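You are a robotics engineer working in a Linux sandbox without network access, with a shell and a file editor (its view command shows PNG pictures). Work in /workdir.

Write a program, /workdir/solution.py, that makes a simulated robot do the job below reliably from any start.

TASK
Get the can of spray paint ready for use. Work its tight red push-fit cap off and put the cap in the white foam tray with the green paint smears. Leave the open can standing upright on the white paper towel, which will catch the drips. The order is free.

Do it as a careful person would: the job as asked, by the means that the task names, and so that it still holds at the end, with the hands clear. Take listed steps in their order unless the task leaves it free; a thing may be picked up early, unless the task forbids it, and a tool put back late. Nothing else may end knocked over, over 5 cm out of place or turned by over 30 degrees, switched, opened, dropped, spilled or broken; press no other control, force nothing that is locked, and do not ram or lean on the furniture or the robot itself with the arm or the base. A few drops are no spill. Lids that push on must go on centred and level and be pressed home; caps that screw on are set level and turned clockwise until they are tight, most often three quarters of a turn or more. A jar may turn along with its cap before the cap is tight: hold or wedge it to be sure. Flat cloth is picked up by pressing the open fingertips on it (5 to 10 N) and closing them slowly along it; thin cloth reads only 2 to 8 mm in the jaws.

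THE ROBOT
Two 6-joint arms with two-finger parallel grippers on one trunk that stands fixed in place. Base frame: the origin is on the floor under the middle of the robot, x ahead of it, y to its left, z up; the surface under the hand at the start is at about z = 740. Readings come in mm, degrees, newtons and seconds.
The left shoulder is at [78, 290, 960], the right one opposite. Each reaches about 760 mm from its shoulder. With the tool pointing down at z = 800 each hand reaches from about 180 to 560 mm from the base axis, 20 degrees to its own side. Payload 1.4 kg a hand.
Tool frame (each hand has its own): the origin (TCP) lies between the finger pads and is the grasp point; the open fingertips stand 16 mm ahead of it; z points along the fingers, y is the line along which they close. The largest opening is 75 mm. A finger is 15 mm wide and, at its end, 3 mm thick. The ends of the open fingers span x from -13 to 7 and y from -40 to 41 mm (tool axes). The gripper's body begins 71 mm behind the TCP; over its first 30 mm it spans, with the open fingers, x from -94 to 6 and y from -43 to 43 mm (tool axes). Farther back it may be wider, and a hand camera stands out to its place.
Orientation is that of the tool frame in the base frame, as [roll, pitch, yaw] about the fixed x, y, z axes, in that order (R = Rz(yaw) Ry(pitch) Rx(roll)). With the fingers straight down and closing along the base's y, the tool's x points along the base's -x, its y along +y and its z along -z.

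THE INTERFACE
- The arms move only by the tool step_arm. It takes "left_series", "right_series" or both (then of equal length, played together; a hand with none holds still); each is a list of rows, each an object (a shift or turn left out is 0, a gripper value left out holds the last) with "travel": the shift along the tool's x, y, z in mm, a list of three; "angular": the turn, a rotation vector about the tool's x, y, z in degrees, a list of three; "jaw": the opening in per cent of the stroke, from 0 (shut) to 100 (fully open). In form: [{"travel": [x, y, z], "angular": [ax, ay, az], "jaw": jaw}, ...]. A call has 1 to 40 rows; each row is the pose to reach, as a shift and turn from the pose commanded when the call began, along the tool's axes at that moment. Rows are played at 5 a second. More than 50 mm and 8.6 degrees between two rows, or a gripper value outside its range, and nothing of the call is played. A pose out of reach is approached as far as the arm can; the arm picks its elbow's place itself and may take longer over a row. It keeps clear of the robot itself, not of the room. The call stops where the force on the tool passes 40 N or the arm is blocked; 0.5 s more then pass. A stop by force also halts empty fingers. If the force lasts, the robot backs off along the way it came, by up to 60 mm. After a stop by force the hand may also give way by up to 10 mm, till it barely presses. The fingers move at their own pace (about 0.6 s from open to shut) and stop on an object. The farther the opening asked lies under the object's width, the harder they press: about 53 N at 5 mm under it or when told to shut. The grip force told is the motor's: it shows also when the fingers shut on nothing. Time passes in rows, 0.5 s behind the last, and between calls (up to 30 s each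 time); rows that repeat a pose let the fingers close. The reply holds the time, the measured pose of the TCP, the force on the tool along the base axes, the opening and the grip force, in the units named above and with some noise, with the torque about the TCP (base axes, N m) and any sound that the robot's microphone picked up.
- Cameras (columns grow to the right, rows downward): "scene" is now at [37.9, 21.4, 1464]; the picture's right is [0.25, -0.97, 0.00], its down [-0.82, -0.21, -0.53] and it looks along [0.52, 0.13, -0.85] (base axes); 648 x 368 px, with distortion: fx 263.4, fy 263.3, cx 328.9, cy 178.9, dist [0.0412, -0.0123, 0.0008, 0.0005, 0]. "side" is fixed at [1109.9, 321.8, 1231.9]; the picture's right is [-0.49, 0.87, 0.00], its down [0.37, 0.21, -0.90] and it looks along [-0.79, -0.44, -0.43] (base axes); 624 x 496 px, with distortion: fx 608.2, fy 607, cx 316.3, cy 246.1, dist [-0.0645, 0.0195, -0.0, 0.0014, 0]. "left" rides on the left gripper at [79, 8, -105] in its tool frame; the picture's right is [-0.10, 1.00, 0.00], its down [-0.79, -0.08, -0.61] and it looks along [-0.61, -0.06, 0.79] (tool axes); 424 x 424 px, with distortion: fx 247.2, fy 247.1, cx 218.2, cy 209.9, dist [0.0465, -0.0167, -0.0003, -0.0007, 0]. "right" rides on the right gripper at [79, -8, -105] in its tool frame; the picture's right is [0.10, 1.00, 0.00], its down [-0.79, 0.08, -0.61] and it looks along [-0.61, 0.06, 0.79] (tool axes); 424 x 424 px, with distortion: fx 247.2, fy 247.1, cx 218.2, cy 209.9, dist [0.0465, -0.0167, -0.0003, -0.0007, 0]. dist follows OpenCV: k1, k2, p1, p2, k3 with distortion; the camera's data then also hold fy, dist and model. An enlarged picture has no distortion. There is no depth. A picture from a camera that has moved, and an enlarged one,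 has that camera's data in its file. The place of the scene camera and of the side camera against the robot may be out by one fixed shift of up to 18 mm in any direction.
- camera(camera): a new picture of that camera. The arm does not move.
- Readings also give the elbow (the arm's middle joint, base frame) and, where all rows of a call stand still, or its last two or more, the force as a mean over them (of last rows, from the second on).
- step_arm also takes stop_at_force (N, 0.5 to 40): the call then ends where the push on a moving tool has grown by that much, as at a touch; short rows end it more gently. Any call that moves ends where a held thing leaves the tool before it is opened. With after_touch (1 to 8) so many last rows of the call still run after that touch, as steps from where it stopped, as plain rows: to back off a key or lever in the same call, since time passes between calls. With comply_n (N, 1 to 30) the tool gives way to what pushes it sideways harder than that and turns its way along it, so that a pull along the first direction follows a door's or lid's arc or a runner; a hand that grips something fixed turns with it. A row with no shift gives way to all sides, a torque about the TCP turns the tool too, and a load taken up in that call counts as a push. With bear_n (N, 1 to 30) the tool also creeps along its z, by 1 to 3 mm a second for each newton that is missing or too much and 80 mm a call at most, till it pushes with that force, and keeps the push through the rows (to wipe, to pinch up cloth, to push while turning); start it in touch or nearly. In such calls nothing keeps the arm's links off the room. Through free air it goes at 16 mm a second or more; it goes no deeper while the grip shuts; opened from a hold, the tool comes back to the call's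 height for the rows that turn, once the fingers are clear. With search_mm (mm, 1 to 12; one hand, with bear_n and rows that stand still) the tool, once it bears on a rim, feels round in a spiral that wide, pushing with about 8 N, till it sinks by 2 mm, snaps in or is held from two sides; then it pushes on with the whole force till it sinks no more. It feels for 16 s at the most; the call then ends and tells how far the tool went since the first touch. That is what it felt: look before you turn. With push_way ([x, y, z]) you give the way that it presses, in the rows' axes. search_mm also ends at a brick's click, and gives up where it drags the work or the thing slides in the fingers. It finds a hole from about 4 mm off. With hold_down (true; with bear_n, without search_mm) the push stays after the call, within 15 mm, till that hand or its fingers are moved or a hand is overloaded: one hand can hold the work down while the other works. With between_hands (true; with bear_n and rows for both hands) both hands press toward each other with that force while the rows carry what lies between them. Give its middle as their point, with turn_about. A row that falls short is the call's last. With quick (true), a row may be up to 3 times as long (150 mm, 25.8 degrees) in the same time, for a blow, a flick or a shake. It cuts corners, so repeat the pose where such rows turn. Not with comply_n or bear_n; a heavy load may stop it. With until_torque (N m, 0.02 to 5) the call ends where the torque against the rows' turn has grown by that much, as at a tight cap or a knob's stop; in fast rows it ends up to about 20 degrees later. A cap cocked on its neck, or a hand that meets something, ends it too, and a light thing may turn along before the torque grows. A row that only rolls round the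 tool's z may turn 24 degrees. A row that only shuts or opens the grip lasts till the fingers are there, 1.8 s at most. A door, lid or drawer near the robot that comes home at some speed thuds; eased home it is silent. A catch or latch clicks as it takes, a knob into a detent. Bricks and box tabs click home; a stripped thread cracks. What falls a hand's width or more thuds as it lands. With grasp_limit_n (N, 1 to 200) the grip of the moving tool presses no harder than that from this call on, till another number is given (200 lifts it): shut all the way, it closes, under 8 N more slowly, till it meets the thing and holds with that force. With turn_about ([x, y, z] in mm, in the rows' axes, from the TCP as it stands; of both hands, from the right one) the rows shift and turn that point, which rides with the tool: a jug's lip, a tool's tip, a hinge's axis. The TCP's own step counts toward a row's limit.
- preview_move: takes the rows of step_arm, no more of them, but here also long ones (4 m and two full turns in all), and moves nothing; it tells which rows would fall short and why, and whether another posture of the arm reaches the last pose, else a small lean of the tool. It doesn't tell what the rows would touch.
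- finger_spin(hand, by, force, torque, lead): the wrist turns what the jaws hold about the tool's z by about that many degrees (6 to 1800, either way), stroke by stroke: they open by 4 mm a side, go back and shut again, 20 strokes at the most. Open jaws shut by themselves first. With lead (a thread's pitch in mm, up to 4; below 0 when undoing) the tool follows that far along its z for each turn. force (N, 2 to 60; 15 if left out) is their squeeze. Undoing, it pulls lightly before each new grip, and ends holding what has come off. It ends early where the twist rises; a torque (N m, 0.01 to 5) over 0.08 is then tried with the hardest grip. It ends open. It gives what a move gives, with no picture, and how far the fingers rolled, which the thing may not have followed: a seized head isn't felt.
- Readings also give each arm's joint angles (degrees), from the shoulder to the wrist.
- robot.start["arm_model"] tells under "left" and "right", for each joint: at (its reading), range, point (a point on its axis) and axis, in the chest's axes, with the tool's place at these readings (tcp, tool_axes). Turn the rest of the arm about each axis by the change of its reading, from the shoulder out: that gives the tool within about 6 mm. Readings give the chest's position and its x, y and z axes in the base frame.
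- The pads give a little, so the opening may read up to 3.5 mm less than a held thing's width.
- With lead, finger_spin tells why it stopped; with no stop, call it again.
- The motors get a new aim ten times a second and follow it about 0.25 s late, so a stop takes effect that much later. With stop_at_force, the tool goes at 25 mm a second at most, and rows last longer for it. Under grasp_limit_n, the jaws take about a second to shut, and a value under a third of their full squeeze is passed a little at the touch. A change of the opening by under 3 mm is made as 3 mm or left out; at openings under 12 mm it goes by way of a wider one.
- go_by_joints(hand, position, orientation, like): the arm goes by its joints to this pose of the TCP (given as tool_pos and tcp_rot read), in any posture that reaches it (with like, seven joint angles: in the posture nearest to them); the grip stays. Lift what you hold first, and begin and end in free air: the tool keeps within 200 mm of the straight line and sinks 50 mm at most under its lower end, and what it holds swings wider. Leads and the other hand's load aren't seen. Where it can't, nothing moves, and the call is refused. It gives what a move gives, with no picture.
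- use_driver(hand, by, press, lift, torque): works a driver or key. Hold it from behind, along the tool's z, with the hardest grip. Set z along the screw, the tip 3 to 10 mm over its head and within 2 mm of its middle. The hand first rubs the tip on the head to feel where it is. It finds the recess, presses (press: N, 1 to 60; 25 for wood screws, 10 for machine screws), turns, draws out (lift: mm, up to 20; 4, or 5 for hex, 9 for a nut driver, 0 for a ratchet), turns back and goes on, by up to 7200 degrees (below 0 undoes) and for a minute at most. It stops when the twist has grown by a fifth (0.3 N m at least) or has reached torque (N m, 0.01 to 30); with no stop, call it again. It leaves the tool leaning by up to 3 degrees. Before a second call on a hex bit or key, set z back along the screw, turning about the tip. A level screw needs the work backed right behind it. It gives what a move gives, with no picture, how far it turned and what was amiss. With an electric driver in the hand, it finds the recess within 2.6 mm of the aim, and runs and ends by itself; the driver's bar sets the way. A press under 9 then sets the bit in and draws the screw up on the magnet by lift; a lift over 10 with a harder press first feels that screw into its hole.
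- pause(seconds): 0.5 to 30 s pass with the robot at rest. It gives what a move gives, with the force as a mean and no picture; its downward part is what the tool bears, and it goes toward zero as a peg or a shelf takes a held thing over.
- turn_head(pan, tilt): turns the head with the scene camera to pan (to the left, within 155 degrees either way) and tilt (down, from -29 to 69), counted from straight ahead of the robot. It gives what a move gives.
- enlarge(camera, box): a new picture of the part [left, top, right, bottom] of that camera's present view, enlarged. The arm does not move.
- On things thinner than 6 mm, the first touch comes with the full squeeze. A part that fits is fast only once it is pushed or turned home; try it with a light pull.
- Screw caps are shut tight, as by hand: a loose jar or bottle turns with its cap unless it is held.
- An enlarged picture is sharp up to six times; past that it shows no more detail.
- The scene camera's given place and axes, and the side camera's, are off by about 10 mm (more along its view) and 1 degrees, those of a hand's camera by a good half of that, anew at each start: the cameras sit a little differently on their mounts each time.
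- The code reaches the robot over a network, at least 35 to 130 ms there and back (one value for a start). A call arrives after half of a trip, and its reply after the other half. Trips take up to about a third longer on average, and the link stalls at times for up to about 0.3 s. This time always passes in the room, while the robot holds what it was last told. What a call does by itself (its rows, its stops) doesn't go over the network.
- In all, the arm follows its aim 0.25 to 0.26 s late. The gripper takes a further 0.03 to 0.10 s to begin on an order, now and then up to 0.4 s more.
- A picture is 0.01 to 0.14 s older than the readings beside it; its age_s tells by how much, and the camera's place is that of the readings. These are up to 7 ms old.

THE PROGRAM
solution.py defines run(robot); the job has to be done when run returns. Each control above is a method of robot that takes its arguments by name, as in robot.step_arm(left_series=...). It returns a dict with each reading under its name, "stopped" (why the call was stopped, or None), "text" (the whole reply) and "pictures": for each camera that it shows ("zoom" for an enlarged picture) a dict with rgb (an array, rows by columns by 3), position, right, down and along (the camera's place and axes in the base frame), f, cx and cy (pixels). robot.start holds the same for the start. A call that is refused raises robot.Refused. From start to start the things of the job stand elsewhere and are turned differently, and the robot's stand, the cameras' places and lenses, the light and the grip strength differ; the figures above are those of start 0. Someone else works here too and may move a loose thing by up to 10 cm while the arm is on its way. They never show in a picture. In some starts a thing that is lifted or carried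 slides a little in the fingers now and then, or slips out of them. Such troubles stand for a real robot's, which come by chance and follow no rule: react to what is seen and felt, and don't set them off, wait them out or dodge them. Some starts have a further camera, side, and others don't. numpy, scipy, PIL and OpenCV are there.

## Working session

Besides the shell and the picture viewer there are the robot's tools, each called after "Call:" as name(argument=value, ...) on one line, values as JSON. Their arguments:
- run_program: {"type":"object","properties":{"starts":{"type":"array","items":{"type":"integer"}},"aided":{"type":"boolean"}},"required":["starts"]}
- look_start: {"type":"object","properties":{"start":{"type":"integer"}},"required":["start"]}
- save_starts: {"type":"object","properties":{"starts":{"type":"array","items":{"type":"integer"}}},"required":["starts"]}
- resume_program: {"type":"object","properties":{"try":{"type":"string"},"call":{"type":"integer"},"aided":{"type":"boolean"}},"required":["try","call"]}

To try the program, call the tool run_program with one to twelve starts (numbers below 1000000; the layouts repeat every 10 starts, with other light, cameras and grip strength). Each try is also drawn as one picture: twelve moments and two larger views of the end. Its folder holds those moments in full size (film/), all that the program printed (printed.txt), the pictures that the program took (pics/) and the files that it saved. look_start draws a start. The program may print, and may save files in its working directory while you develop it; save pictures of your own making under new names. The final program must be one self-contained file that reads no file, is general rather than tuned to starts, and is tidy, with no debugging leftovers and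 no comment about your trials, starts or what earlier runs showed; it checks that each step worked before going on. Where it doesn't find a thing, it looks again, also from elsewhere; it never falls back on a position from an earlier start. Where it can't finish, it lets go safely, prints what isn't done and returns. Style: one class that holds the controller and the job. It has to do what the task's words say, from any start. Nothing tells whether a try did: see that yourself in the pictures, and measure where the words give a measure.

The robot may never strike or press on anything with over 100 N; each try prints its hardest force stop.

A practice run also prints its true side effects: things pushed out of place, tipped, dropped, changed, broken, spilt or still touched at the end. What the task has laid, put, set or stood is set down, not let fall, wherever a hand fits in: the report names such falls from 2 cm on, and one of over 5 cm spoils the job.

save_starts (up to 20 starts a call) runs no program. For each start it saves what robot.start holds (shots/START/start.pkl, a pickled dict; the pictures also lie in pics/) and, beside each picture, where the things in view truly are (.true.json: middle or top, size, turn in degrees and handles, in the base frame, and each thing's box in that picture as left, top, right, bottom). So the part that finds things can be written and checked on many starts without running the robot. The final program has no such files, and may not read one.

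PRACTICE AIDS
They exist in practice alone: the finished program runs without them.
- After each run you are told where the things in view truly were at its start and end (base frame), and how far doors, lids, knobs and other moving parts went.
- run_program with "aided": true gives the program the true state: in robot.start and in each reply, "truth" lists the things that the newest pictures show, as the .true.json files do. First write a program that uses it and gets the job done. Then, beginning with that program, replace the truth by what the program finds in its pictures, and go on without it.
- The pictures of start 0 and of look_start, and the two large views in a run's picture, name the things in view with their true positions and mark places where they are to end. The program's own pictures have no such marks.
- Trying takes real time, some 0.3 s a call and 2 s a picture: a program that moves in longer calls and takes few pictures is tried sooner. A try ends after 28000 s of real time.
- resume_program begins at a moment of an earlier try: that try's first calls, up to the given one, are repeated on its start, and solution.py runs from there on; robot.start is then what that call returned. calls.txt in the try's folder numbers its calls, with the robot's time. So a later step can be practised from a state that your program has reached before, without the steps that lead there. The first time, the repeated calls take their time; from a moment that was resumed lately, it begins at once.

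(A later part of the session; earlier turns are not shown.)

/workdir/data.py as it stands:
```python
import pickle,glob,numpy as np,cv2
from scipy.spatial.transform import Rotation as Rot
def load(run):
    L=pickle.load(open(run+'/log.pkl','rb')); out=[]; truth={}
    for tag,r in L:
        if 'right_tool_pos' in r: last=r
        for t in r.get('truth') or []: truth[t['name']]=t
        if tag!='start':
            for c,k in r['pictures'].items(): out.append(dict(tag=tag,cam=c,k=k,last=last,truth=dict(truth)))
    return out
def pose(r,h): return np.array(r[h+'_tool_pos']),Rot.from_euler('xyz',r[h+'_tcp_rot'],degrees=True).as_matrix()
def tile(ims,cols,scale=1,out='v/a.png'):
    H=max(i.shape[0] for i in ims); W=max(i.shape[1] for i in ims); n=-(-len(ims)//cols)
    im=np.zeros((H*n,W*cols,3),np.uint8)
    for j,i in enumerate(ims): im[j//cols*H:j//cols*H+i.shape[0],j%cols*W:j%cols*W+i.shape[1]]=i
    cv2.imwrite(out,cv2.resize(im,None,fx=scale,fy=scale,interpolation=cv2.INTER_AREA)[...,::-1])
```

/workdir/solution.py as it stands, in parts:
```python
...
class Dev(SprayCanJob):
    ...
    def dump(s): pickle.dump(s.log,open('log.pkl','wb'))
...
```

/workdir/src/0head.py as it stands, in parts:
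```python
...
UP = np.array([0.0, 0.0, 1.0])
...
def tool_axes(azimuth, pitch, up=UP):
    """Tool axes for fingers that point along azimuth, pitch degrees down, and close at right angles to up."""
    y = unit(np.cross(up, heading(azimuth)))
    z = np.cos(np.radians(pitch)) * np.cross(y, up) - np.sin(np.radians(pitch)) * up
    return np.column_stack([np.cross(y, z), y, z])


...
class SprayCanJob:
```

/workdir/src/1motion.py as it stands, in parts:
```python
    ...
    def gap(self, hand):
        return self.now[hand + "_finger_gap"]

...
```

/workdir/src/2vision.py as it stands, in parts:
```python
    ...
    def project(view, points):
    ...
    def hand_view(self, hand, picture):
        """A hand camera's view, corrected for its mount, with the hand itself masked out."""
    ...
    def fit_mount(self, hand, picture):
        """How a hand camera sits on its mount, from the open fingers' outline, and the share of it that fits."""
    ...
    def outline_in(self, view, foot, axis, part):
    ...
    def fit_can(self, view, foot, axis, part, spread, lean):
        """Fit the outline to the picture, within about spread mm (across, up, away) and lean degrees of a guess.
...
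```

```bash
cd /workdir && for s in 16 23; do echo == $s; grep -h "REL" runs/026_start$s/dev.txt | cut -c8-250 | sed 's/  */ /g' | awk '{a[NR]=$0} END{for(i=1;i<=NR;i++) if(i%2==0||a[i]~/BLOCK/||a[i+1]~/BLOCK/) print a[i]}'; done
```

```text
== 16
down rise -1.0 lag [-1.7 -0.2 -9. ] 9 rot [0. 1.2 0.1] dq [ 0.1 0.9 -0.2 0.5 0.1 0.1] [-6.4 -6.3 6.9] 
down rise -1.2 lag [ -4.1 -3. -18.8] 19 rot [0.1 2.9 0.1] dq [ 0.1 1.3 0. 1.6 -0. 0.1] [-3.7 -4. 8.2] 
down rise -1.0 lag [ -6.7 -5.6 -29. ] 30 rot [0.3 4.7 0.2] dq [ 0.1 1.7 0.3 2.8 -0. 0.3] [-3.1 -3.7 7.4] 
down rise -1.6 lag [ -8.1 -6.8 -38.4] 40 rot [0.3 6.3 0.3] dq [ 0.1 2.3 0.1 4. -0.1 0.3] [-4.4 -3.7 8.2] 
down rise -2.0 lag [ -9.9 -9.4 -48. ] 50 rot [0.5 8.2 0.3] dq [ 0.1 2.5 0.2 5.5 -0.1 0.4] [-5.3 -5.4 9.3] 
down rise -2.5 lag [-13.2 -12.4 -57.5] 60 rot [ 0.7 10.1 0.4] dq [0.1 2.6 0.8 6.7 0. 0.4] [-2.5 -4.2 9.7] 
down rise -2.3 lag [-15.3 -14.9 -67.7] 71 rot [ 0.7 11.9 0.5] dq [ 0.1 3. 1. 7.9 -0.1 0.5] [-2.1 -3.6 9.2] 
down rise -2.9 lag [-17.1 -17.1 -77.1] 81 rot [ 0.9 13.7 0.6] dq [ 0.1 3.2 1.3 9.3 -0.1 0.6] [-5.4 -4.6 11.2] 
down rise -3.4 lag [-17.8 -17.3 -86.6] 90 rot [ 0.9 14.6 0.6] dq [ 0.1 4.4 0.7 9.5 -0.1 0.6] [-8.5 -7. 15.8] 
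down rise -4.2 lag [-18. -17.9 -95.8] 99 rot [ 0.9 14.6 0.5] dq [ 0.1 6.2 -0.1 8.4 -0.1 0.6] [-13.1 -12.4 26.8] 
down rise 1.5 lag [ -18.7 -18.6 -106.5] 110 rot [ 0.9 15.5 0.6] dq [ 0. 7.6 -0.6 8.5 -0.3 0.7] [-0.9 -0.3 2. ] BLOCK
up rise 1.7 lag [0.7 1. 4.8] 5 rot [-0.1 -0.7 0. ] dq [ 0. -0.2 -0.2 -0.3 0. 0. ] [-0.7 -1.3 2.1] 
up rise 1.5 lag [ 1.7 2.4 15. ] 15 rot [-0.2 -2.4 0. ] dq [ 0. -0.7 -0.3 -1.4 0.1 0. ] [-2.4 -1.1 1.3] 
up rise 2.2 lag [ 3.3 3.9 24.3] 25 rot [-0.4 -3.9 0.1] dq [-0. -1.1 -0.7 -2.1 -0.1 0. ] [-0.3 -0.9 -3.1] 
up rise 2.6 lag [ 4.8 4.6 33.9] 35 rot [-0.5 -5.4 0. ] dq [-0.1 -1.5 -0.9 -3. -0.2 -0. ] [-1.9 -3.1 -3. ] 
up rise 2.9 lag [ 6.2 6.5 43.6] 45 rot [-0.6 -6.8 0. ] dq [-0.1 -2. -1.4 -3.5 -0.2 -0. ] [-0.4 -2.1 -4.7] 
up rise 3.6 lag [ 6.4 6.7 52.9] 54 rot [-0.7 -8.5 0.1] dq [-0.1 -2.2 -1.5 -4.8 -0.2 0. ] [-2.3 -1.5 -3. ] 
up rise 4.6 lag [ 5.3 6.1 61.9] 62 rot [-0.9 -9.7 0.1] dq [-0.1 -3.1 -1. -5.7 -0.2 -0. ] [ 1.7 1.2 -9.5] 
up rise 15.5 lag [ 4.1 4.1 61. ] 61 rot [-0.7 -9.5 0.1] dq [-0.1 -3.2 -0.5 -5.9 -0.2 0. ] [ 1.3 0.8 -7.9] 
up rise 26.1 lag [ 3.5 3.6 60.4] 61 rot [-0.8 -9.3 -0.1] dq [-0.1 -3.3 -0.5 -5.6 -0.1 -0.1] [ 2.3 2.6 -6.4] 
back rise 31.0 lag [ 3.1 2.5 55.5] 56 rot [-0.7 -9.1 -0. ] dq [-0.1 -2.6 -0.4 -6.2 -0.2 -0.1] [ 1.1 1.4 -5.1] 
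back rise 27.8 lag [ 4.1 2.9 48.7] 49 rot [-0.7 -8.8 -0. ] dq [-0.2 -1.5 -0.8 -6.6 -0.3 -0.1] [ 1.3 0.2 -1.3] 
back rise 13.8 lag [ 5.2 4.6 52.7] 53 rot [-0.8 -9.4 -0. ] dq [-0.1 -1.7 -1.2 -6.6 -0.2 -0.1] [-2.6 -3.1 -0.7] 
back rise 4.1 lag [ 5.5 5.2 52.4] 53 rot [-0.8 -9.3 -0. ] dq [-0.1 -1.6 -1.2 -6.5 -0.2 -0.1] [-2.6 -2.8 -0.2] 
back rise 5.0 lag [ 3.4 3.5 41.5] 42 rot [-0.7 -8. -0. ] dq [-0.1 -0.9 -0.9 -6.2 -0.2 -0.1] [-4.5 -4.6 2.5] 
back rise 8.2 lag [ 1.6 2.2 28.3] 28 rot [-0.4 -6.3 -0. ] dq [ 0. -0.5 -0.8 -4.5 0. -0.1] [-2.2 -1.1 0. ] 
back rise 8.1 lag [ 1.8 0.6 18.4] 19 rot [-0.3 -6. -0. ] dq [-0.1 0.5 -1.2 -4.1 -0. -0.1] [-4.9 -6.1 5.6] 
== 23
down rise -0.5 lag [-1.3 -1.8 -9.5] 10 rot [-0. 0.6 0. ] dq [-0. 0.7 0.6 -0.7 -0. 0.1] [-4.5 -5.9 4.7] 
down rise -1.0 lag [ -2.8 -4. -19. ] 20 rot [-0.1 2.2 0. ] dq [-0. 1. 0.6 0.5 0. 0.2] [-4.1 -3.6 5.9] 
down rise -1.3 lag [ -4.2 -5.7 -28.7] 30 rot [-0.1 3.7 0. ] dq [-0. 1.5 0.6 1.7 0.1 0.2] [-4.8 -5.8 6.3] 
down rise -1.2 lag [ -6. -7.5 -38.8] 40 rot [-0.3 5.3 -0. ] dq [-0. 1.9 0.7 2.8 0. 0.3] [-5.5 -5.9 6. ] 
down rise -1.7 lag [ -7.6 -9.5 -48.3] 50 rot [-0.3 6.9 -0. ] dq [0. 2.2 0.9 3.9 0.1 0.4] [-8. -8.2 9.5] 
down rise -1.5 lag [ -9.4 -12. -58.5] 60 rot [-0.4 8.5 -0. ] dq [-0. 2.4 1.3 4.8 -0. 0.5] [-4.9 -4.9 8.3] 
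down rise -1.9 lag [-10.7 -13.7 -68.1] 70 rot [-0.5 10. -0.1] dq [-0. 2.8 1.3 5.8 0. 0.5] [-4.8 -7. 9.2] 
down rise -2.2 lag [-12. -15.1 -77.8] 80 rot [-0.6 11.2 -0.1] dq [-0. 3.4 1.3 6.6 -0. 0.6] [-5.7 -5.8 9.8] 
down rise -2.4 lag [-13.7 -17.5 -87.6] 90 rot [-0.7 12.7 -0.2] dq [-0. 3.7 1.8 7.2 -0. 0.6] [-5.6 -6.1 10.5] 
down rise -3.0 lag [-15.1 -19. -97. ] 100 rot [-0.7 14.2 -0.2] dq [0. 4. 1.9 8.4 0.1 0.6] [-6.7 -6.1 12.6] 
down rise -3.1 lag [ -16.1 -20.7 -106.9] 110 rot [-0.7 15.7 -0.3] dq [-0. 4.4 1.9 9.4 0.1 0.7] [-6.6 -6.1 11.8] 
down rise 3.6 lag [ -17.2 -21.4 -118.6] 122 rot [-1.1 17.3 0. ] dq [-0.1 5.1 1.8 10.5 -0.2 1.1] [-1.7 -3.3 1.2] BLOCK
up rise 4.2 lag [0.8 0.2 4.4] 4 rot [ 0. -0.8 0. ] dq [-0. -0.1 -0.2 -0.5 -0. 0. ] [-1.3 -2.1 -0.6] 
up rise 4.4 lag [ 1.4 1.8 14.2] 14 rot [ 0.1 -2.3 0.1] dq [ 0. -0.3 -0.7 -1.3 -0. -0. ] [-4.3 -5.8 1.6] 
up rise 5.0 lag [ 2.3 2.6 23.6] 24 rot [ 0.1 -3.7 0.2] dq [-0.1 -0.5 -1.1 -2.1 -0.2 -0. ] [-4.6 -5.4 -0.2] 
up rise 5.7 lag [ 2.2 2.4 32.9] 33 rot [ 0.3 -5.3 0.4] dq [-0.1 -0.8 -1. -3.5 -0.2 0. ] [-2. -2.6 -1.2] 
up rise 5.8 lag [ 2.4 3.1 42.8] 43 rot [ 0.3 -6.4 0.4] dq [-0. -1.3 -1.3 -3.9 -0.1 -0. ] [-6. -7.4 -0.1] 
up rise 6.5 lag [ 2.4 3.3 52.1] 52 rot [ 0.5 -8.1 0.3] dq [ 0. -1.4 -1.6 -5.1 -0. -0.2] [-4.2 -4.5 -1.8] 
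up rise 6.7 lag [ 2.5 3.5 56.9] 57 rot [ 0.6 -8.8 0.2] dq [ 0. -1.5 -1.9 -5.5 -0. -0.3] [-5.6 -7.7 0.1] 
up rise 4.5 lag [ 2.9 1.8 64.1] 64 rot [ 0.7 -9.2 0.2] dq [-0.1 -2.6 -0.9 -5.8 -0. -0.3] [ 3.9 4.1 -1.6] BLOCK
back rise 3.6 lag [ 0. 0.1 -9.1] 9 rot [-0. 0.2 0. ] dq [ 0. 1.4 -0.8 -0.3 0. 0. ] [-3.8 -5.8 5. ] 
back rise 3.3 lag [ -2. -0.8 -18.8] 19 rot [-0.1 1.4 0.1] dq [ 0.1 1.7 -0.4 0. 0. 0.1] [-7.5 -8.9 6.6] 
back rise 3.3 lag [ -2.1 -2.8 -28.8] 29 rot [-0.2 1.9 0. ] dq [-0. 2.7 -0.4 -0.3 -0. 0.1] [-7.3 -9.7 8.2] 
back rise 3.4 lag [ -3.5 -4.8 -38.9] 39 rot [-0.2 2.7 -0. ] dq [-0. 3.3 0. -0.7 -0. 0.2] [-11.1 -13.3 12.4] 
back rise 5.0 lag [ -4.8 -6. -50.5] 51 rot [-0.2 3.6 -0.1] dq [ 0. 4.3 -0.1 -0.5 0. 0.1] [-7.1 -9.5 13.3] 
back rise 7.4 lag [ -6.2 -8. -62.9] 64 rot [-0.4 5.1 -0.2] dq [-0. 4.8 0.3 -0.1 -0. 0.2] [-6.8 -8.5 13.7] 
```

```bash
cd /workdir && cat > lags.py <<'E'
import pickle,sys,os,re,glob,importlib.util,io,contextlib,numpy as np
from multiprocessing import Pool
from scipy.spatial.transform import Rotation as Rot
class End(BaseException): pass
def pose(r,h): return np.array(r[h+'_tool_pos']),Rot.from_euler('xyz',r[h+'_tcp_rot'],degrees=True).as_matrix()
def one(run):
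    run=os.path.abspath(run); out=[]
    try: L=pickle.load(open(run+'/log.pkl','rb'))
    except Exception: return out
    d='/tmp/rp/'+os.path.basename(run); os.makedirs(d,exist_ok=True); os.chdir(d)
    sp=importlib.util.spec_from_file_location('S',run+'/solution.py'); S=importlib.util.module_from_spec(sp); sp.loader.exec_module(S)
    class Fake:
        def __init__(s): s.start=L[0][1]; s.i=s.j=0; s.aim={h:pose(s.start,h) for h in('left','right')}
        def __getattr__(s,n):
            def f(**a):
                s.i+=1
                if s.i>=len(L): raise End
                tag,r=L[s.i]
                for h in s.aim:
                    if h+'_series' in a:
                        rows=a[h+'_series']; row=rows[-1]; p,R=s.aim[h]; m,M=pose(r,h); k=len(rows)
                        if r['stopped']: k=int(re.search(r'row (\d+)',r['stopped'])[1]); row=rows[k-1]
                        s.aim[h]=p+R@np.array(row.get('travel',[0,0,0])),R@Rot.from_rotvec(row.get('angular',[0,0,0]),degrees=True).as_matrix()
                        short=any('out of reach' in x for x in r)
                        out.append(dict(run=os.path.basename(run),i=s.i,tag=tag,h=h,n=len(rows),k=k,m=m,lag=s.aim[h][0]-m,F=np.array(r[h+'_contact_force']),st=r['stopped'],short=short,moved=m-pose(L[s.j][1],h)[0],gap=r[h+'_finger_gap'],rot=Rot.from_matrix(M.T@s.aim[h][1]).as_rotvec(degrees=True)))
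                        if r['stopped'] or short: s.aim[h]=m,M
                if 'left_tool_pos' in r: s.j=s.i
                return r
            return f
    with contextlib.redirect_stdout(io.StringIO()):
        try: S.run(Fake())
        except (End,Exception): pass
    return out
if __name__=='__main__':
    runs=sorted(glob.glob('/workdir/runs/01[3-9]_*')+glob.glob('/workdir/runs/02[0-6]_*'))
    with Pool(os.cpu_count()) as P: R=sum(P.map(one,runs,1),[])
    pickle.dump(R,open('/workdir/lags.pkl','wb')); print(len(R))
E
nproc; time python3 lags.py; python3 - <<'E'
import pickle,numpy as np
np.set_printoptions(precision=0,suppress=True)
R=pickle.load(open('/workdir/lags.pkl','rb'))
for r in R:
    n=np.linalg.norm(r['lag'])
    if (n>58 and not r['st'] and not r['short'] and not r['run'].startswith('026')) or (r['st'] and 'blocked' in r['st']):
        print(r['run'],r['i'],r['tag'][-8:],r['k'],r['n'],'lag',r['lag'],'%.0f'%n,'F',r['F'],'mv',r['moved'],'rot',r['rot'],'BLOCK' if r['st'] else '')
E
```

```text
2
1958
013_start10 21 an/carry 4 4 lag [ 9.  4. 61.] 62 F [-7. -3. -4.] mv [-1. -3.  1.] rot [ 0. -7. -0.] 
013_start10 22 an/carry 4 4 lag [11.  4. 82.] 83 F [-11.  -6.  -5.] mv [1. 2. 7.] rot [  0. -11.   0.] 
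013_start10 23 an/carry 3 3 lag [ 16.   7. 112.] 113 F [ 1.  1. -2.] mv [-2. -2. -9.] rot [  0. -16.   0.] BLOCK
013_start10 29 set_down 3 3 lag [-18. -10. -55.] 59 F [2. 2. 1.] mv [ 0. -1. -0.] rot [ 0. 10. -0.] 
013_start10 53 an/carry 4 4 lag [12.  6. 63.] 65 F [-1. -0. -0.] mv [-2. -0. -3.] rot [-0. -8.  0.] BLOCK
013_start10 60 set_down 3 3 lag [-17. -10. -64.] 67 F [-7. -4.  7.] mv [-0.  0. -0.] rot [0. 9. 0.] 
013_start10 84 an/carry 4 4 lag [13.  7. 80.] 81 F [ 1.  0. -1.] mv [-1. -0. -3.] rot [  0. -11.   0.] BLOCK
013_start13 22 an/carry 4 4 lag [ 7.  7. 61.] 62 F [ 4.  7. -5.] mv [-4. -2.  1.] rot [ 0. -8.  1.] 
013_start13 23 an/carry 4 4 lag [12. 12. 91.] 93 F [-1.  0.  0.] mv [-1. -3. -3.] rot [  1. -14.   1.] BLOCK
013_start13 29 set_down 3 3 lag [-12. -15. -55.] 59 F [0. 1. 3.] mv [-0.  0. -0.] rot [-0.  9. -0.] 
013_start13 53 an/carry 4 4 lag [10. 13. 73.] 75 F [-0. -2. -2.] mv [-2. -2. -4.] rot [  0. -10.   1.] BLOCK
013_start13 59 set_down 3 3 lag [-13. -16. -55.] 58 F [ 1. -0.  2.] mv [-0.  0. -1.] rot [-0.  9. -0.] 
013_start13 60 set_down 3 3 lag [-14. -19. -64.] 68 F [1. 2. 4.] mv [-0.  0. -0.] rot [-0. 11. -1.] 
013_start13 83 an/carry 4 4 lag [ 7.  8. 48.] 49 F [ 1. -0. -0.] mv [-3. -3. -1.] rot [ 0. -6.  0.] BLOCK
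013_start14 21 an/carry 4 4 lag [16.  9. 60.] 63 F [ 3.  0. -7.] mv [-2. -1.  8.] rot [-0. -9. -0.] 
013_start14 22 an/carry 3 3 lag [17. 10. 67.] 70 F [ 1. -0. -6.] mv [ 5.  2. 16.] rot [ -0. -11.  -0.] 
013_start14 23 an/carry 2 2 lag [15. 10. 63.] 66 F [-4. -2. -6.] mv [ 5.  2. 10.] rot [ -0. -10.  -0.] 
013_start15 28 an/carry 4 4 lag [ 9.  8. 62.] 63 F [ 2.  1. -7.] mv [-2. -1.  2.] rot [-0. -8.  0.] 
013_start15 29 an/carry 4 4 lag [14. 11. 91.] 93 F [-1. -0. -1.] mv [-2.  0. -2.] rot [ -1. -13.   1.] BLOCK
013_start15 35 set_down 3 3 lag [-14. -13. -55.] 58 F [0. 1. 3.] mv [-1.  1. -0.] rot [1. 9. 0.] 
013_start15 36 set_down 3 3 lag [-17. -15. -64.] 68 F [1. 1. 5.] mv [ 0. -1. -1.] rot [ 1. 10. -0.] 
013_start15 66 an/carry 4 4 lag [13. 12. 80.] 82 F [ 1.  1. -0.] mv [-2. -0. -3.] rot [ -1. -11.   0.] BLOCK
013_start15 73 set_down 3 3 lag [-18. -16. -63.] 67 F [-1. -2.  6.] mv [-0.  0. -1.] rot [ 1. 11.  0.] 
013_start15 97 an/carry 4 4 lag [10.  9. 65.] 66 F [ 4.  4. -8.] mv [ 3.  2. 13.] rot [-0. -8.  1.] 
013_start15 98 an/carry 3 3 lag [16. 13. 93.] 95 F [ 1.  0. -0.] mv [ -3.  -3. -15.] rot [ -1. -14.   1.] BLOCK
013_start17 22 an/carry 4 4 lag [11. 11. 64.] 66 F [-4. -4. -5.] mv [-3. -3.  2.] rot [-0. -9. -0.] 
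013_start17 23 an/carry 4 4 lag [12. 13. 76.] 78 F [-2. -2. -7.] mv [ 4.  3. 16.] rot [ -0. -11.  -0.] 
013_start17 24 an/carry 3 3 lag [11. 12. 75.] 77 F [ 0.  1. -4.] mv [ 4.  3. 13.] rot [ -0. -11.  -0.] 
013_start17 25 an/carry 7 7 lag [10.  8. 57.] 58 F [ 4.  4. -7.] mv [-60. -70.  -3.] rot [-0. -9. -0.] 
013_start18 21 an/carry 4 4 lag [11.  6. 57.] 59 F [ 4.  3. -7.] mv [-0. -1.  8.] rot [-0. -9.  0.] 
013_start18 22 an/carry 3 3 lag [18. 10. 88.] 90 F [ 0. -0. -0.] mv [-4. -1. -9.] rot [ -0. -14.   0.] BLOCK
013_start18 28 set_down 3 3 lag [-20. -13. -55.] 60 F [-1.  0.  1.] mv [-1.  1. -0.] rot [ 0. 10. -0.] 
013_start18 52 an/carry 3 3 lag [18.  8. 67.] 70 F [-3. -1.  1.] mv [-4. -1. -7.] rot [ -0. -11.   0.] BLOCK
013_start18 58 set_down 3 3 lag [-20. -11. -54.] 59 F [-1. -2.  4.] mv [ 1. -1. -1.] rot [ 0. 10. -0.] 
013_start18 59 set_down 3 3 lag [-24. -14. -63.] 69 F [-0.  1.  4.] mv [ 0.  0. -0.] rot [ 0. 11. -0.] 
013_start18 83 an/carry 3 3 lag [17. 10. 65.] 68 F [ 0.  0. -1.] mv [-5. -3. -8.] rot [ -0. -11.   0.] BLOCK
014_start10 6  1 1 lag [ 9.  3. 69.] 69 F [-4. -2. -4.] mv [ 1. -1.  0.] rot [ 0. -9.  0.] 
014_start10 7  1 1 lag [11.  3. 84.] 85 F [-1.  0.  0.] mv [-1. -0. -3.] rot [  0. -11.   0.] BLOCK
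014_start10 18  1 1 lag [ -4. -27. -54.] 60 F [1. 4. 2.] mv [-0. -0. -1.] rot [ 3.  9. -2.] 
014_start10 19  1 1 lag [ -7. -30. -64.] 71 F [4. 6. 3.] mv [ 0.  0. -1.] rot [ 3. 11. -2.] 
014_start10 20  1 1 lag [-11. -31. -75.] 82 F [0. 3. 3.] mv [-0. -1. -1.] rot [ 3. 12. -2.] 
014_start10 21  1 1 lag [-14. -33. -86.] 93 F [5. 6. 5.] mv [-0. -0. -1.] rot [ 3. 14. -2.] 
014_start10 22  1 1 lag [ -16.  -37. -101.] 109 F [-4. -2.  2.] mv [-1.  3.  4.] rot [ 4. 16. -2.] BLOCK
015_start10 1  5 5 lag [ 14.   7. 121.] 122 F [ 3.  1. -3.] mv [-1. -0.  4.] rot [  0. -16.   0.] BLOCK
016_start13 1  5 5 lag [ 11.  12. 117.] 118 F [-0.  0. -2.] mv [-3. -1.  8.] rot [  1. -17.   1.] BLOCK
017_start13 5  1 1 lag [-11. -15. -58.] 61 F [-1.  0.  4.] mv [-0.  1. -0.] rot [-0. 10. -0.] 
017_start13 6  1 1 lag [-12. -15. -63.] 66 F [-4. -6.  7.] mv [ 0. -0. -1.] rot [-0. 10. -1.] 
017_start13 7  1 1 lag [-13. -16. -69.] 72 F [-4. -4.  8.] mv [-0.  0. -0.] rot [-0. 10. -1.] 
017_start13 8  1 1 lag [-14. -18. -74.] 78 F [-4. -4.  8.] mv [ 1.  1. -0.] rot [-0. 11. -1.] 
017_start13 9  1 1 lag [-15. -20. -80.] 84 F [-5. -5.  8.] mv [ 0.  1. -0.] rot [-0. 12. -1.] 
017_start13 10  1 1 lag [-17. -21. -85.] 89 F [-5. -7.  9.] mv [ 1.  0. -1.] rot [-0. 13. -1.] 
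017_start13 11  1 1 lag [-18. -24. -91.] 96 F [-3. -5.  8.] mv [1. 1. 0.] rot [-0. 14. -1.] 
017_start13 12  1 1 lag [-19. -25. -96.] 101 F [-5. -5. 11.] mv [-0.  0. -1.] rot [-0. 15. -1.] 
017_start13 13  1 1 lag [ -20.  -28. -102.] 107 F [-2. -4. 10.] mv [ 0.  2. -0.] rot [-0. 16. -1.] 
017_start13 14  1 1 lag [ -22.  -29. -107.] 113 F [-4. -6. 11.] mv [ 1.  0. -0.] rot [-0. 16. -1.] 
017_start13 15  1 1 lag [ -24.  -31. -119.] 126 F [-2. -4.  2.] mv [2. 0. 6.] rot [-1. 18. -1.] BLOCK
018_start14 4  1 1 lag [-24. -13. -53.] 60 F [-4. -2.  3.] mv [2. 1. 0.] rot [-0. 10.  0.] 
018_start14 5  1 1 lag [-26. -14. -59.] 66 F [-4. -2.  6.] mv [ 0.  1. -0.] rot [-0. 11.  0.] 
018_start14 6  1 1 lag [-27. -15. -64.] 71 F [-6. -3.  8.] mv [ 0.  0. -0.] rot [-1. 11.  1.] 
018_start14 7  1 1 lag [-30. -16. -70.] 77 F [-5. -2.  8.] mv [ 2.  1. -0.] rot [-1. 12.  1.] 
018_start14 8  1 1 lag [-32. -18. -76.] 84 F [-8. -3.  8.] mv [1. 1. 0.] rot [-0. 13.  1.] 
018_start14 9  1 1 lag [-34. -20. -81.] 90 F [-8. -5.  9.] mv [ 1.  1. -0.] rot [-0. 14.  1.] 
018_start14 10  1 1 lag [-37. -21. -90.] 100 F [-0. -1. -1.] mv [2. 1. 3.] rot [ 0. 15.  1.] BLOCK
024_start23 21 ry/carry 15 15 lag [13. 13. 71.] 73 F [-0.  1. -1.] mv [-2. -3.  4.] rot [  1. -13.   1.] BLOCK
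024_start23 93 ry/carry 24 24 lag [ 5. 21. 50.] 54 F [-1.  0. -1.] mv [-9. -8.  5.] rot [ -1. -10.   0.] BLOCK
024_start26 27 set_down 3 3 lag [-10. -25. -52.] 59 F [0. 3. 3.] mv [-0. -1. -0.] rot [ 3. 11. -0.] 
024_start26 28 set_down 3 3 lag [-14. -29. -61.] 69 F [2. 6. 2.] mv [-1. -5. -1.] rot [ 4. 12. -0.] 
024_start26 29 set_down 3 3 lag [-18. -32. -70.] 79 F [1. 3. 5.] mv [-0. -0. -1.] rot [ 4. 14. -0.] 
024_start26 30 set_down 3 3 lag [-20. -37. -83.] 93 F [-0.  0.  2.] mv [-1.  2.  3.] rot [ 5. 16. -0.] BLOCK
024_start26 73 set_down 3 3 lag [-53.  -5. -38.] 66 F [9. 2. 2.] mv [-1. -0. -0.] rot [ 5. 11.  2.] 
024_start26 75 /set_jaw 3 3 lag [-56. -13. -39.] 70 F [9. 3. 3.] mv [3. 8. 1.] rot [ 7. 11.  3.] 
025_start29 32 an/carry 1 1 lag [14.  6. 57.] 59 F [-2. -1. -6.] mv [-2. -2.  1.] rot [ 0. -7.  0.] 
026_start23 42 an/carry 1 1 lag [ -16.  -25. -126.] 130 F [-2. -3.  1.] mv [1. 1. 7.] rot [-1. 18. -0.] BLOCK
026_start23 55 an/carry 1 1 lag [ 3.  2. 64.] 64 F [ 4.  4. -2.] mv [-0.  2. -2.] rot [ 1. -9.  0.] BLOCK
real	7m21.271s
user	13m57.897s
sys	0m30.360s
```

```bash
cd /workdir && cat > moved.py <<'E'
import pickle,sys,numpy as np
for run in sys.argv[1:]:
    try: L=pickle.load(open(run+'/log.pkl','rb'))
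    except Exception: continue
    prev={}; held=0
    for i,(tag,r) in enumerate(L):
        if 'left_finger_gap' in r and min(r['left_finger_gap'],r['right_finger_gap'])<72: held=i
        for t in r.get('truth') or []:
            n=t['name']; c=np.array(t.get('centre',[0,0,0])); key=(n,tuple(np.round(t.get('size',[0]))) if 'cap' in n else 0)
            if key in prev and np.linalg.norm(c-prev[key][0])>10 and not (n in('spray can','lid') and held>=prev[key][1]-1) and 'tube cap' not in n:
                print(run,i,tag,n,prev[key][0],'->',c,'last seen',prev[key][1])
            prev[key]=c,i
E
time python3 moved.py runs/0*_start* | cut -c1-200 | head -40
```

```text
runs/003_start0 1 park bottle cap [ 251. -767.  803.] -> [ 188. -795.  803.] last seen 1
runs/003_start0 2  bottle cap [ 188. -795.  803.] -> [ 251. -767.  803.] last seen 1
runs/003_start0 2  bottle cap [ 251. -767.  803.] -> [ 188. -795.  803.] last seen 2
runs/003_start0 3 wide bottle cap [ 188. -795.  803.] -> [ 251. -767.  803.] last seen 2
runs/003_start0 3 wide bottle cap [ 251. -767.  803.] -> [ 188. -795.  803.] last seen 3
runs/003_start0 4 zcan bottle cap [ 188. -795.  803.] -> [ 251. -767.  803.] last seen 3
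runs/003_start0 4 zcan bottle cap [ 251. -767.  803.] -> [ 188. -795.  803.] last seen 4
runs/003_start0 5 zall bottle cap [ 188. -795.  803.] -> [ 251. -767.  803.] last seen 4
runs/003_start0 5 zall bottle cap [ 251. -767.  803.] -> [ 188. -795.  803.] last seen 5
runs/003_start0 6 parkL bottle cap [ 188. -795.  803.] -> [ 251. -767.  803.] last seen 5
runs/003_start0 6 parkL bottle cap [ 251. -767.  803.] -> [ 188. -795.  803.] last seen 6
runs/003_start0 7 parkR bottle cap [ 188. -795.  803.] -> [ 251. -767.  803.] last seen 6
runs/003_start0 7 parkR bottle cap [ 251. -767.  803.] -> [ 188. -795.  803.] last seen 7
runs/003_start0 26 park bottle cap [ 188. -795.  803.] -> [ 251. -767.  803.] last seen 7
runs/003_start0 26 park bottle cap [ 251. -767.  803.] -> [ 188. -795.  803.] last seen 26
runs/003_start7 3 wide bottle cap [ 223. -760.  803.] -> [ 286. -732.  803.] last seen 2
runs/003_start7 3 wide bottle cap [ 286. -732.  803.] -> [ 223. -760.  803.] last seen 3
runs/003_start7 4 zcan bottle cap [ 223. -760.  803.] -> [ 286. -732.  803.] last seen 3
runs/003_start7 4 zcan bottle cap [ 286. -732.  803.] -> [ 223. -760.  803.] last seen 4
runs/003_start7 5 zall bottle cap [ 223. -760.  803.] -> [ 286. -732.  803.] last seen 4
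runs/003_start7 5 zall bottle cap [ 286. -732.  803.] -> [ 223. -760.  803.] last seen 5
runs/003_start7 6 parkL bottle cap [ 223. -760.  803.] -> [ 286. -732.  803.] last seen 5
runs/003_start7 6 parkL bottle cap [ 286. -732.  803.] -> [ 223. -760.  803.] last seen 6
runs/003_start7 7 parkR bottle cap [ 223. -760.  803.] -> [ 286. -732.  803.] last seen 6
runs/003_start7 7 parkR bottle cap [ 286. -732.  803.] -> [ 223. -760.  803.] last seen 7
runs/003_start7 26 park bottle cap [ 223. -760.  803.] -> [ 286. -732.  803.] last seen 7
runs/003_start7 26 park bottle cap [ 286. -732.  803.] -> [ 223. -760.  803.] last seen 26
runs/003_start7 27 cap bottle cap [ 223. -760.  803.] -> [ 286. -732.  803.] last seen 26
runs/003_start7 27 cap bottle cap [ 286. -732.  803.] -> [ 223. -760.  803.] last seen 27
runs/003_start7 28 capL bottle cap [ 223. -760.  803.] -> [ 286. -732.  803.] last seen 27
runs/003_start7 28 capL bottle cap [ 286. -732.  803.] -> [ 223. -760.  803.] last seen 28
runs/003_start7 29 cap bottle cap [ 223. -760.  803.] -> [ 286. -732.  803.] last seen 28
runs/003_start7 29 cap bottle cap [ 286. -732.  803.] -> [ 223. -760.  803.] last seen 29
runs/003_start7 30 capL bottle cap [ 223. -760.  803.] -> [ 286. -732.  803.] last seen 29
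runs/003_start7 30 capL bottle cap [ 286. -732.  803.] -> [ 223. -760.  803.] last seen 30
runs/005_start1 87 put_can/set_down/set_jaw/set_jaw light copper paint tube [797.  -3. 771.] -> [800.  15. 768.] last seen 86
runs/005_start1 87 put_can/set_down/set_jaw/set_jaw big black-capped titanium white paint tube [865. -18. 765.] -> [875. -10. 761.] last seen 86
runs/009_start1 1  light copper paint tube [797.  -3. 771.] -> [800.  15. 768.] last seen 0
runs/009_start1 1  big black-capped titanium white paint tube [865. -18. 765.] -> [875. -10. 761.] last seen 0
runs/013_start10 6 survey bottle cap [ 188. -795.  803.] -> [ 251. -767.  803.] last seen 5
real	0m1.098s
user	0m0.472s
sys	0m0.411s
```

```bash
cd /workdir && python3 - <<'E'
from data import *
ims=[]
for run,sel in (('024_start26',(0,1,4,6)),('024_start29',(0,1,5,6,8,13,14,17))):
    D=[d for d in load('runs/'+run) if d['cam'] in('left','right') and d['last'][d['cam']+'_finger_gap']<70]
    print(len(D),[d['tag'][:14] for d in D])
    ims+=[D[i]['k']['rgb'] for i in sel if i<len(D)]
tile(ims,4,0.75)
E
```

```text
8 ['move_can/carry', 'move_can/carry', 'move_can/carry', 'move_can/carry', 'park/set_down/', 'uncap/carry', 'put_can/carry', 'park/set_down/']
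22 ['move_can/carry', 'move_can/carry', 'move_can/carry', 'move_can/carry', 'move_can/carry', 'move_can/set_d', 'uncap/carry', 'put_can/carry', 'put_can/carry', 'put_can/carry', 'put_can/carry', 'put_can/carry', 'put_can/carry', 'put_can/carry', 'put_can/set_do', 'put_cap/carry', 'put_cap/carry', 'put_cap/carry', 'put_cap/carry', 'put_cap/carry', 'put_cap/carry', 'put_cap/set_do']
```

```bash
cd /workdir && python3 moved.py runs/0*_start* | grep -v "bottle cap" | cut -c1-200 | head -40
```

```text
runs/005_start1 87 put_can/set_down/set_jaw/set_jaw light copper paint tube [797.  -3. 771.] -> [800.  15. 768.] last seen 86
runs/005_start1 87 put_can/set_down/set_jaw/set_jaw big black-capped titanium white paint tube [865. -18. 765.] -> [875. -10. 761.] last seen 86
runs/009_start1 1  light copper paint tube [797.  -3. 771.] -> [800.  15. 768.] last seen 0
runs/009_start1 1  big black-capped titanium white paint tube [865. -18. 765.] -> [875. -10. 761.] last seen 0
runs/013_start13 33 park white foam tray [330.  -3. 751.] -> [300. -47. 751.] last seen 32
runs/013_start13 64 park white foam tray [300. -47. 751.] -> [293. -58. 751.] last seen 63
runs/013_start18 32 park white foam tray [ 344. -103.  751.] -> [ 277. -131.  751.] last seen 31
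runs/013_start18 63 park white foam tray [ 277. -131.  751.] -> [ 267. -134.  751.] last seen 62
runs/021_start13 90 park white foam tray [340. -14. 751.] -> [330.  -7. 751.] last seen 89
runs/021_start15 86 put_cap/carry white foam tray [ 330. -116.  751.] -> [ 277. -171.  751.] last seen 85
runs/021_start15 86 put_cap/carry mint spare pickup [ 440. -242.  749.] -> [ 457. -270.  749.] last seen 83
runs/021_start15 89 put_cap/set_down white foam tray [ 278. -174.  756.] -> [ 289. -171.  785.] last seen 88
runs/021_start15 90 put_cap/set_down white foam tray [ 289. -171.  785.] -> [ 302. -165.  793.] last seen 89
runs/021_start15 94 put_cap/set_down/set_jaw/set_jaw white foam tray [ 305. -171.  793.] -> [ 294. -172.  789.] last seen 93
runs/021_start15 96 park white foam tray [ 294. -172.  789.] -> [ 267. -181.  751.] last seen 95
runs/021_start19 45 uncap/take white foam tray [ 367. -162.  751.] -> [ 371. -176.  751.] last seen 44
runs/021_start21 121 move_can/take white foam tray [ 309. -143.  751.] -> [ 354. -110.  751.] last seen 120
runs/021_start21 121 move_can/take lid [ 307. -138.  770.] -> [ 353. -103.  768.] last seen 120
runs/021_start21 123 park spray can [447. -58. 830.] -> [434. -66. 829.] last seen 122
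runs/021_start21 123 park white foam tray [ 354. -110.  751.] -> [ 326. -127.  751.] last seen 122
runs/021_start21 123 park lid [ 353. -103.  768.] -> [ 324. -121.  770.] last seen 122
runs/023_start22 90 park white foam tray [ 346. -167.  751.] -> [ 339. -158.  751.] last seen 89
runs/023_start26 37 park white foam tray [ 313. -102.  764.] -> [ 311. -102.  751.] last seen 36
runs/023_start27 91 park white foam tray [392. -68. 751.] -> [385. -60. 751.] last seen 90
runs/023_start29 65 put_can/carry stained paper towel [729. -88. 742.] -> [ 778. -103.  748.] last seen 64
runs/024_start26 37 park spray can [459.  27. 830.] -> [448.  20. 830.] last seen 36
runs/024_start26 37 park lid [460.  27. 913.] -> [448.  20. 913.] last seen 36
```

View /workdir/v/a.png

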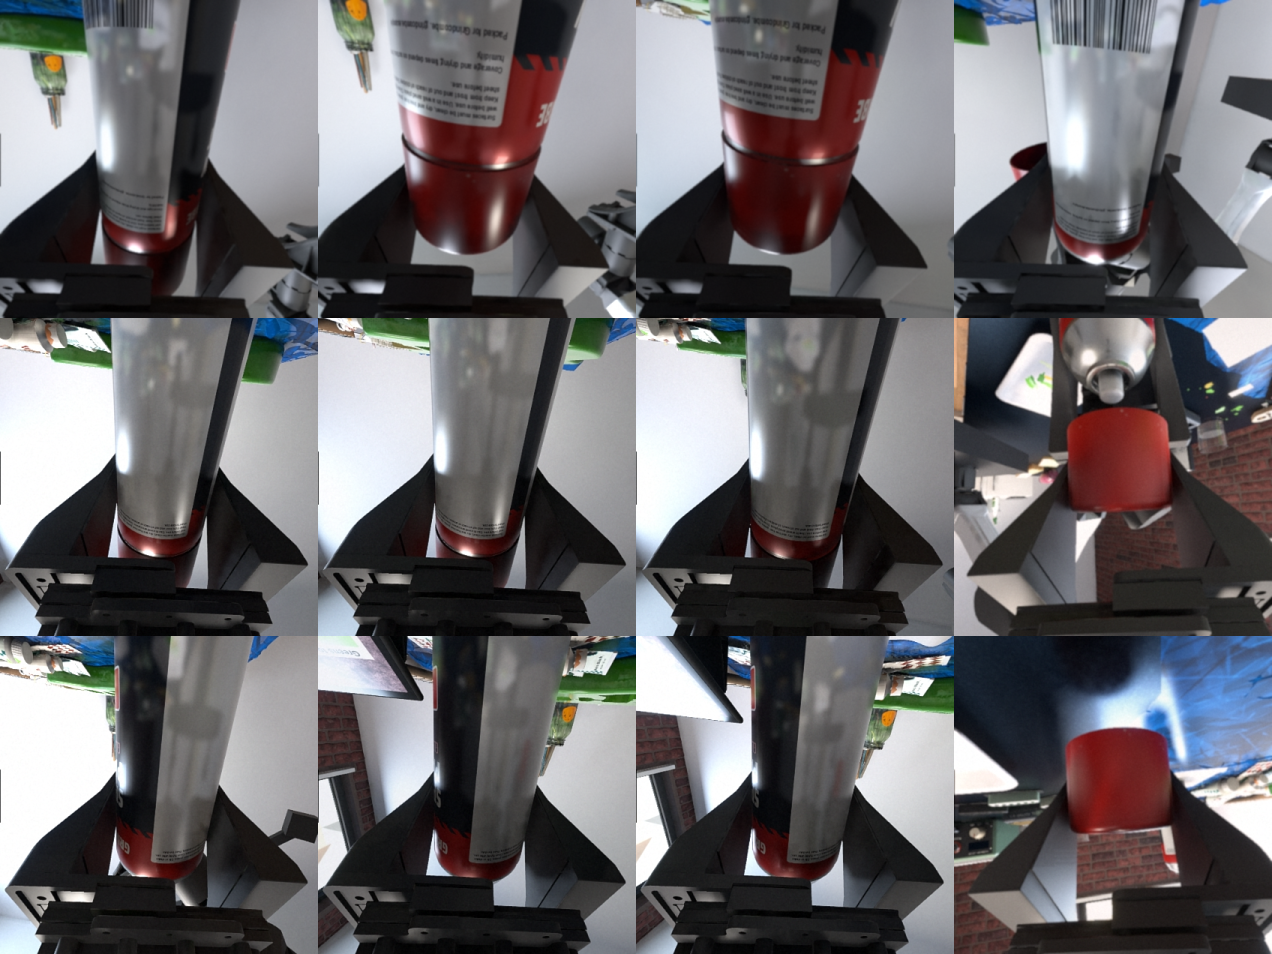

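```bash
cd /workdir && cat > t2.py <<'E'
import sys,time; from data import *; import solution as S; from solution import UP,tool_axes,turn
np.set_printoptions(precision=1,suppress=True)
class R: pass
for run in sys.argv[1:]:
    D=load(run); r=R(); r.start=D[0]['last']; J=S.SprayCanJob(r); first={}
    for d in D:
        h=d['cam']; J.now=d['last']
        if d['tag']=='calibrate': J.mount[h]=J.fit_mount(h,d['k'])[0]
        if h not in('left','right'): continue
        if 'take' in d['tag']: first.pop(h,None); continue
        if not 45<J.gap(h)<70: continue
        T=d['truth']; part='cap' if h=='left' else 'capped' if np.linalg.norm(np.array(T['lid']['centre'])-T['spray can']['centre'])<90 else 'open'
        p,A=J.pose(h); pitch,H=(48,31) if h=='left' else (14,104)
        axis=A@tool_axes(0,pitch).T@UP; room=14 if part=='cap' else 40
        t=time.time()
        foot,ax,q=J.fit_can(J.hand_view(h,d['k']),p-(H+room-8)*axis,axis,part,(5,room,12),15 if part=='cap' else 6)
        dz=p[2]-T['lid' if part=='cap' else 'spray can']['centre'][2]; hh=(p-foot)@ax
        first.setdefault(h,hh-dz)
        print(run[-2:],part,'q %.2f'%q,'height %.1f'%hh,'true %.1f'%(dz+first[h]),'pitch %.1f'%np.degrees(-np.arcsin(A[:,2]@ax)),'off',A.T@(foot+hh*ax-p),'%.1fs'%(time.time()-t))
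E
python3 t2.py runs/024_start26 runs/024_start29 runs/024_start23
```

```text
26 capped q 0.36 height 135.8 true 135.8 pitch 11.1 off [ 0.2  1.1 -1.2] 0.8s
26 capped q 0.31 height 125.3 true 204.5 pitch 7.1 off [  1.5   2.8 -12.4] 0.7s
26 capped q 0.29 height 126.6 true 201.8 pitch 11.5 off [ 1.7  4.1 -9.1] 0.7s
26 capped q 0.29 height 127.2 true 199.0 pitch 12.9 off [ 1.9  4.3 -9.5] 0.8s
26 capped q 0.74 height 175.0 true 198.1 pitch 12.3 off [  3.7   0.4 -17.2] 0.7s
26 cap q 0.71 height 31.4 true 31.4 pitch 56.7 off [-6.3 -1.2  4.2] 0.4s
26 open q 0.39 height 133.9 true 133.9 pitch 11.0 off [ 0.6  1.1 -3.2] 0.6s
26 cap q 0.65 height 31.2 true 29.6 pitch 54.7 off [-7.6 -0.5  5.3] 0.4s
29 capped q 0.52 height 140.5 true 140.5 pitch 10.3 off [-0.5 -1.7  2.7] 0.8s
29 capped q 0.47 height 139.8 true 143.1 pitch 10.5 off [-0.4 -1.9  2.3] 0.7s
29 capped q 0.49 height 139.0 true 141.4 pitch 10.5 off [-0.4 -1.5  2.3] 0.7s
29 capped q 0.40 height 133.6 true 145.3 pitch 12.3 off [ 1.2 -0.6 -5.7] 0.7s
29 capped q 0.38 height 135.5 true 143.9 pitch 12.1 off [ 0.8 -1.1 -3.8] 0.7s
29 capped q 0.40 height 133.5 true 146.1 pitch 11.9 off [ 1.6 -1.1 -7.4] 0.7s
29 cap q 0.93 height 29.0 true 29.0 pitch 49.5 off [ 0.8  0.9 -0.7] 0.3s
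29 open q 0.49 height 132.4 true 132.4 pitch 12.9 off [-0.1 -0.8  0.6] 0.5s
29 open q 0.42 height 122.5 true 131.9 pitch 14.1 off [ 0.3 -1.2 -1. ] 0.5s
29 open q 0.45 height 133.9 true 131.9 pitch 14.4 off [ 0.4 -1.3 -1.4] 0.6s
29 capped q 0.50 height 132.7 true 131.4 pitch 14.7 off [ 0.3 -0.7 -1. ] 0.7s
29 open q 0.49 height 133.4 true 131.3 pitch 14.7 off [ 0.1 -0.8 -0.5] 0.6s
29 open q 0.50 height 133.5 true 132.3 pitch 14.2 off [ 0.2 -0.7 -0.6] 0.5s
29 open q 0.48 height 134.1 true 132.3 pitch 15.1 off [ 0.4 -0.3 -1.6] 0.6s
29 open q 0.39 height 136.2 true 131.1 pitch 14.6 off [ 0.3 -0.6 -1.1] 0.5s
29 cap q 0.85 height 29.5 true 34.9 pitch 48.9 off [-0.5  0.6  0.4] 0.3s
29 cap q 0.96 height 30.0 true 33.0 pitch 48.4 off [-0.2  1.4  0.2] 0.4s
29 cap q 0.80 height 30.8 true 34.3 pitch 42.3 off [-1.1  0.8  1.2] 0.4s
29 cap q 0.74 height 30.8 true 35.5 pitch 43.1 off [-1.3  0.1  1.4] 0.4s
29 cap q 0.76 height 29.3 true 37.6 pitch 44.6 off [-0.5  1.   0.6] 0.4s
29 cap q 0.80 height 27.8 true 38.8 pitch 49.8 off [ 0.7  2.  -0.5] 0.4s
29 cap q 0.71 height 27.5 true 37.8 pitch 50.5 off [ 1.6  1.2 -1.3] 0.4s
23 capped q 0.36 height 135.0 true 135.0 pitch 12.6 off [ 0.5 -1.1 -2.1] 0.8s
23 capped q 0.36 height 135.2 true 135.9 pitch 12.0 off [ 0.4 -0.9 -2.1] 0.7s
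23 capped q 0.48 height 142.6 true 142.6 pitch 14.7 off [ 1.1 -1.8 -4. ] 0.7s
23 capped q 0.38 height 135.6 true 145.6 pitch 13.3 off [ 0.8 -1.3 -3.4] 0.7s
23 capped q 0.33 height 135.4 true 143.9 pitch 12.1 off [ 0.5 -0.7 -2.3] 0.7s
23 capped q 0.38 height 135.6 true 142.0 pitch 12.0 off [ 0.2 -0.5 -0.8] 0.7s
23 capped q 0.39 height 136.6 true 141.2 pitch 11.6 off [ 0.2 -0.3 -0.8] 0.7s
23 cap q 0.96 height 29.9 true 29.9 pitch 47.7 off [ 1.5  1.9 -1.5] 0.3s
23 capped q 0.64 height 132.9 true 132.9 pitch 12.4 off [ 0.2 -1.1 -0.7] 0.7s
23 cap q 0.72 height 27.5 true 31.4 pitch 29.2 off [ 2.   1.5 -3.6] 0.4s
23 capped q 0.57 height 130.2 true 134.4 pitch 8.6 off [-0.4  0.2  2.5] 0.7s
```

```bash
cd /workdir && cat > t3.py <<'E'
import sys,time; from data import *; import solution as S; from solution import UP,tool_axes,turn
class R: pass
ims=[]
for run,sel in (('runs/024_start26',{0:108,1:177}),('runs/024_start29',{0:108,8:100}),('runs/024_start23',{0:108,8:100})):
    D=load(run); r=R(); r.start=D[0]['last']; J=S.SprayCanJob(r); n=-1
    for d in D:
        h=d['cam']; J.now=d['last']
        if d['tag']=='calibrate': J.mount[h]=J.fit_mount(h,d['k'])[0]
        if h not in('left','right') or not 45<J.gap(h)<70: continue
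        n+=1
        if n not in sel: continue
        p,A=J.pose(h); axis=A@tool_axes(0,14).T@UP; v=J.hand_view(h,d['k'])
        im=cv2.resize((d['k']['rgb']*(0.6+0.4*v['free'][...,None])).astype(np.uint8),None,fx=1,fy=1)
        P,N,K=J.outline_in(v,p-sel[n]*axis,axis,'capped' if n<8 else 'open')
        for u,k in zip(J.project(v,P),K): cv2.circle(im,np.rint(u).astype(int).tolist(),1,[(0,255,0),(0,255,255),(255,255,0)][k],-1)
        ims.append(im)
tile(ims,3,1)
E
python3 t3.py
```

```text
(no output)
```

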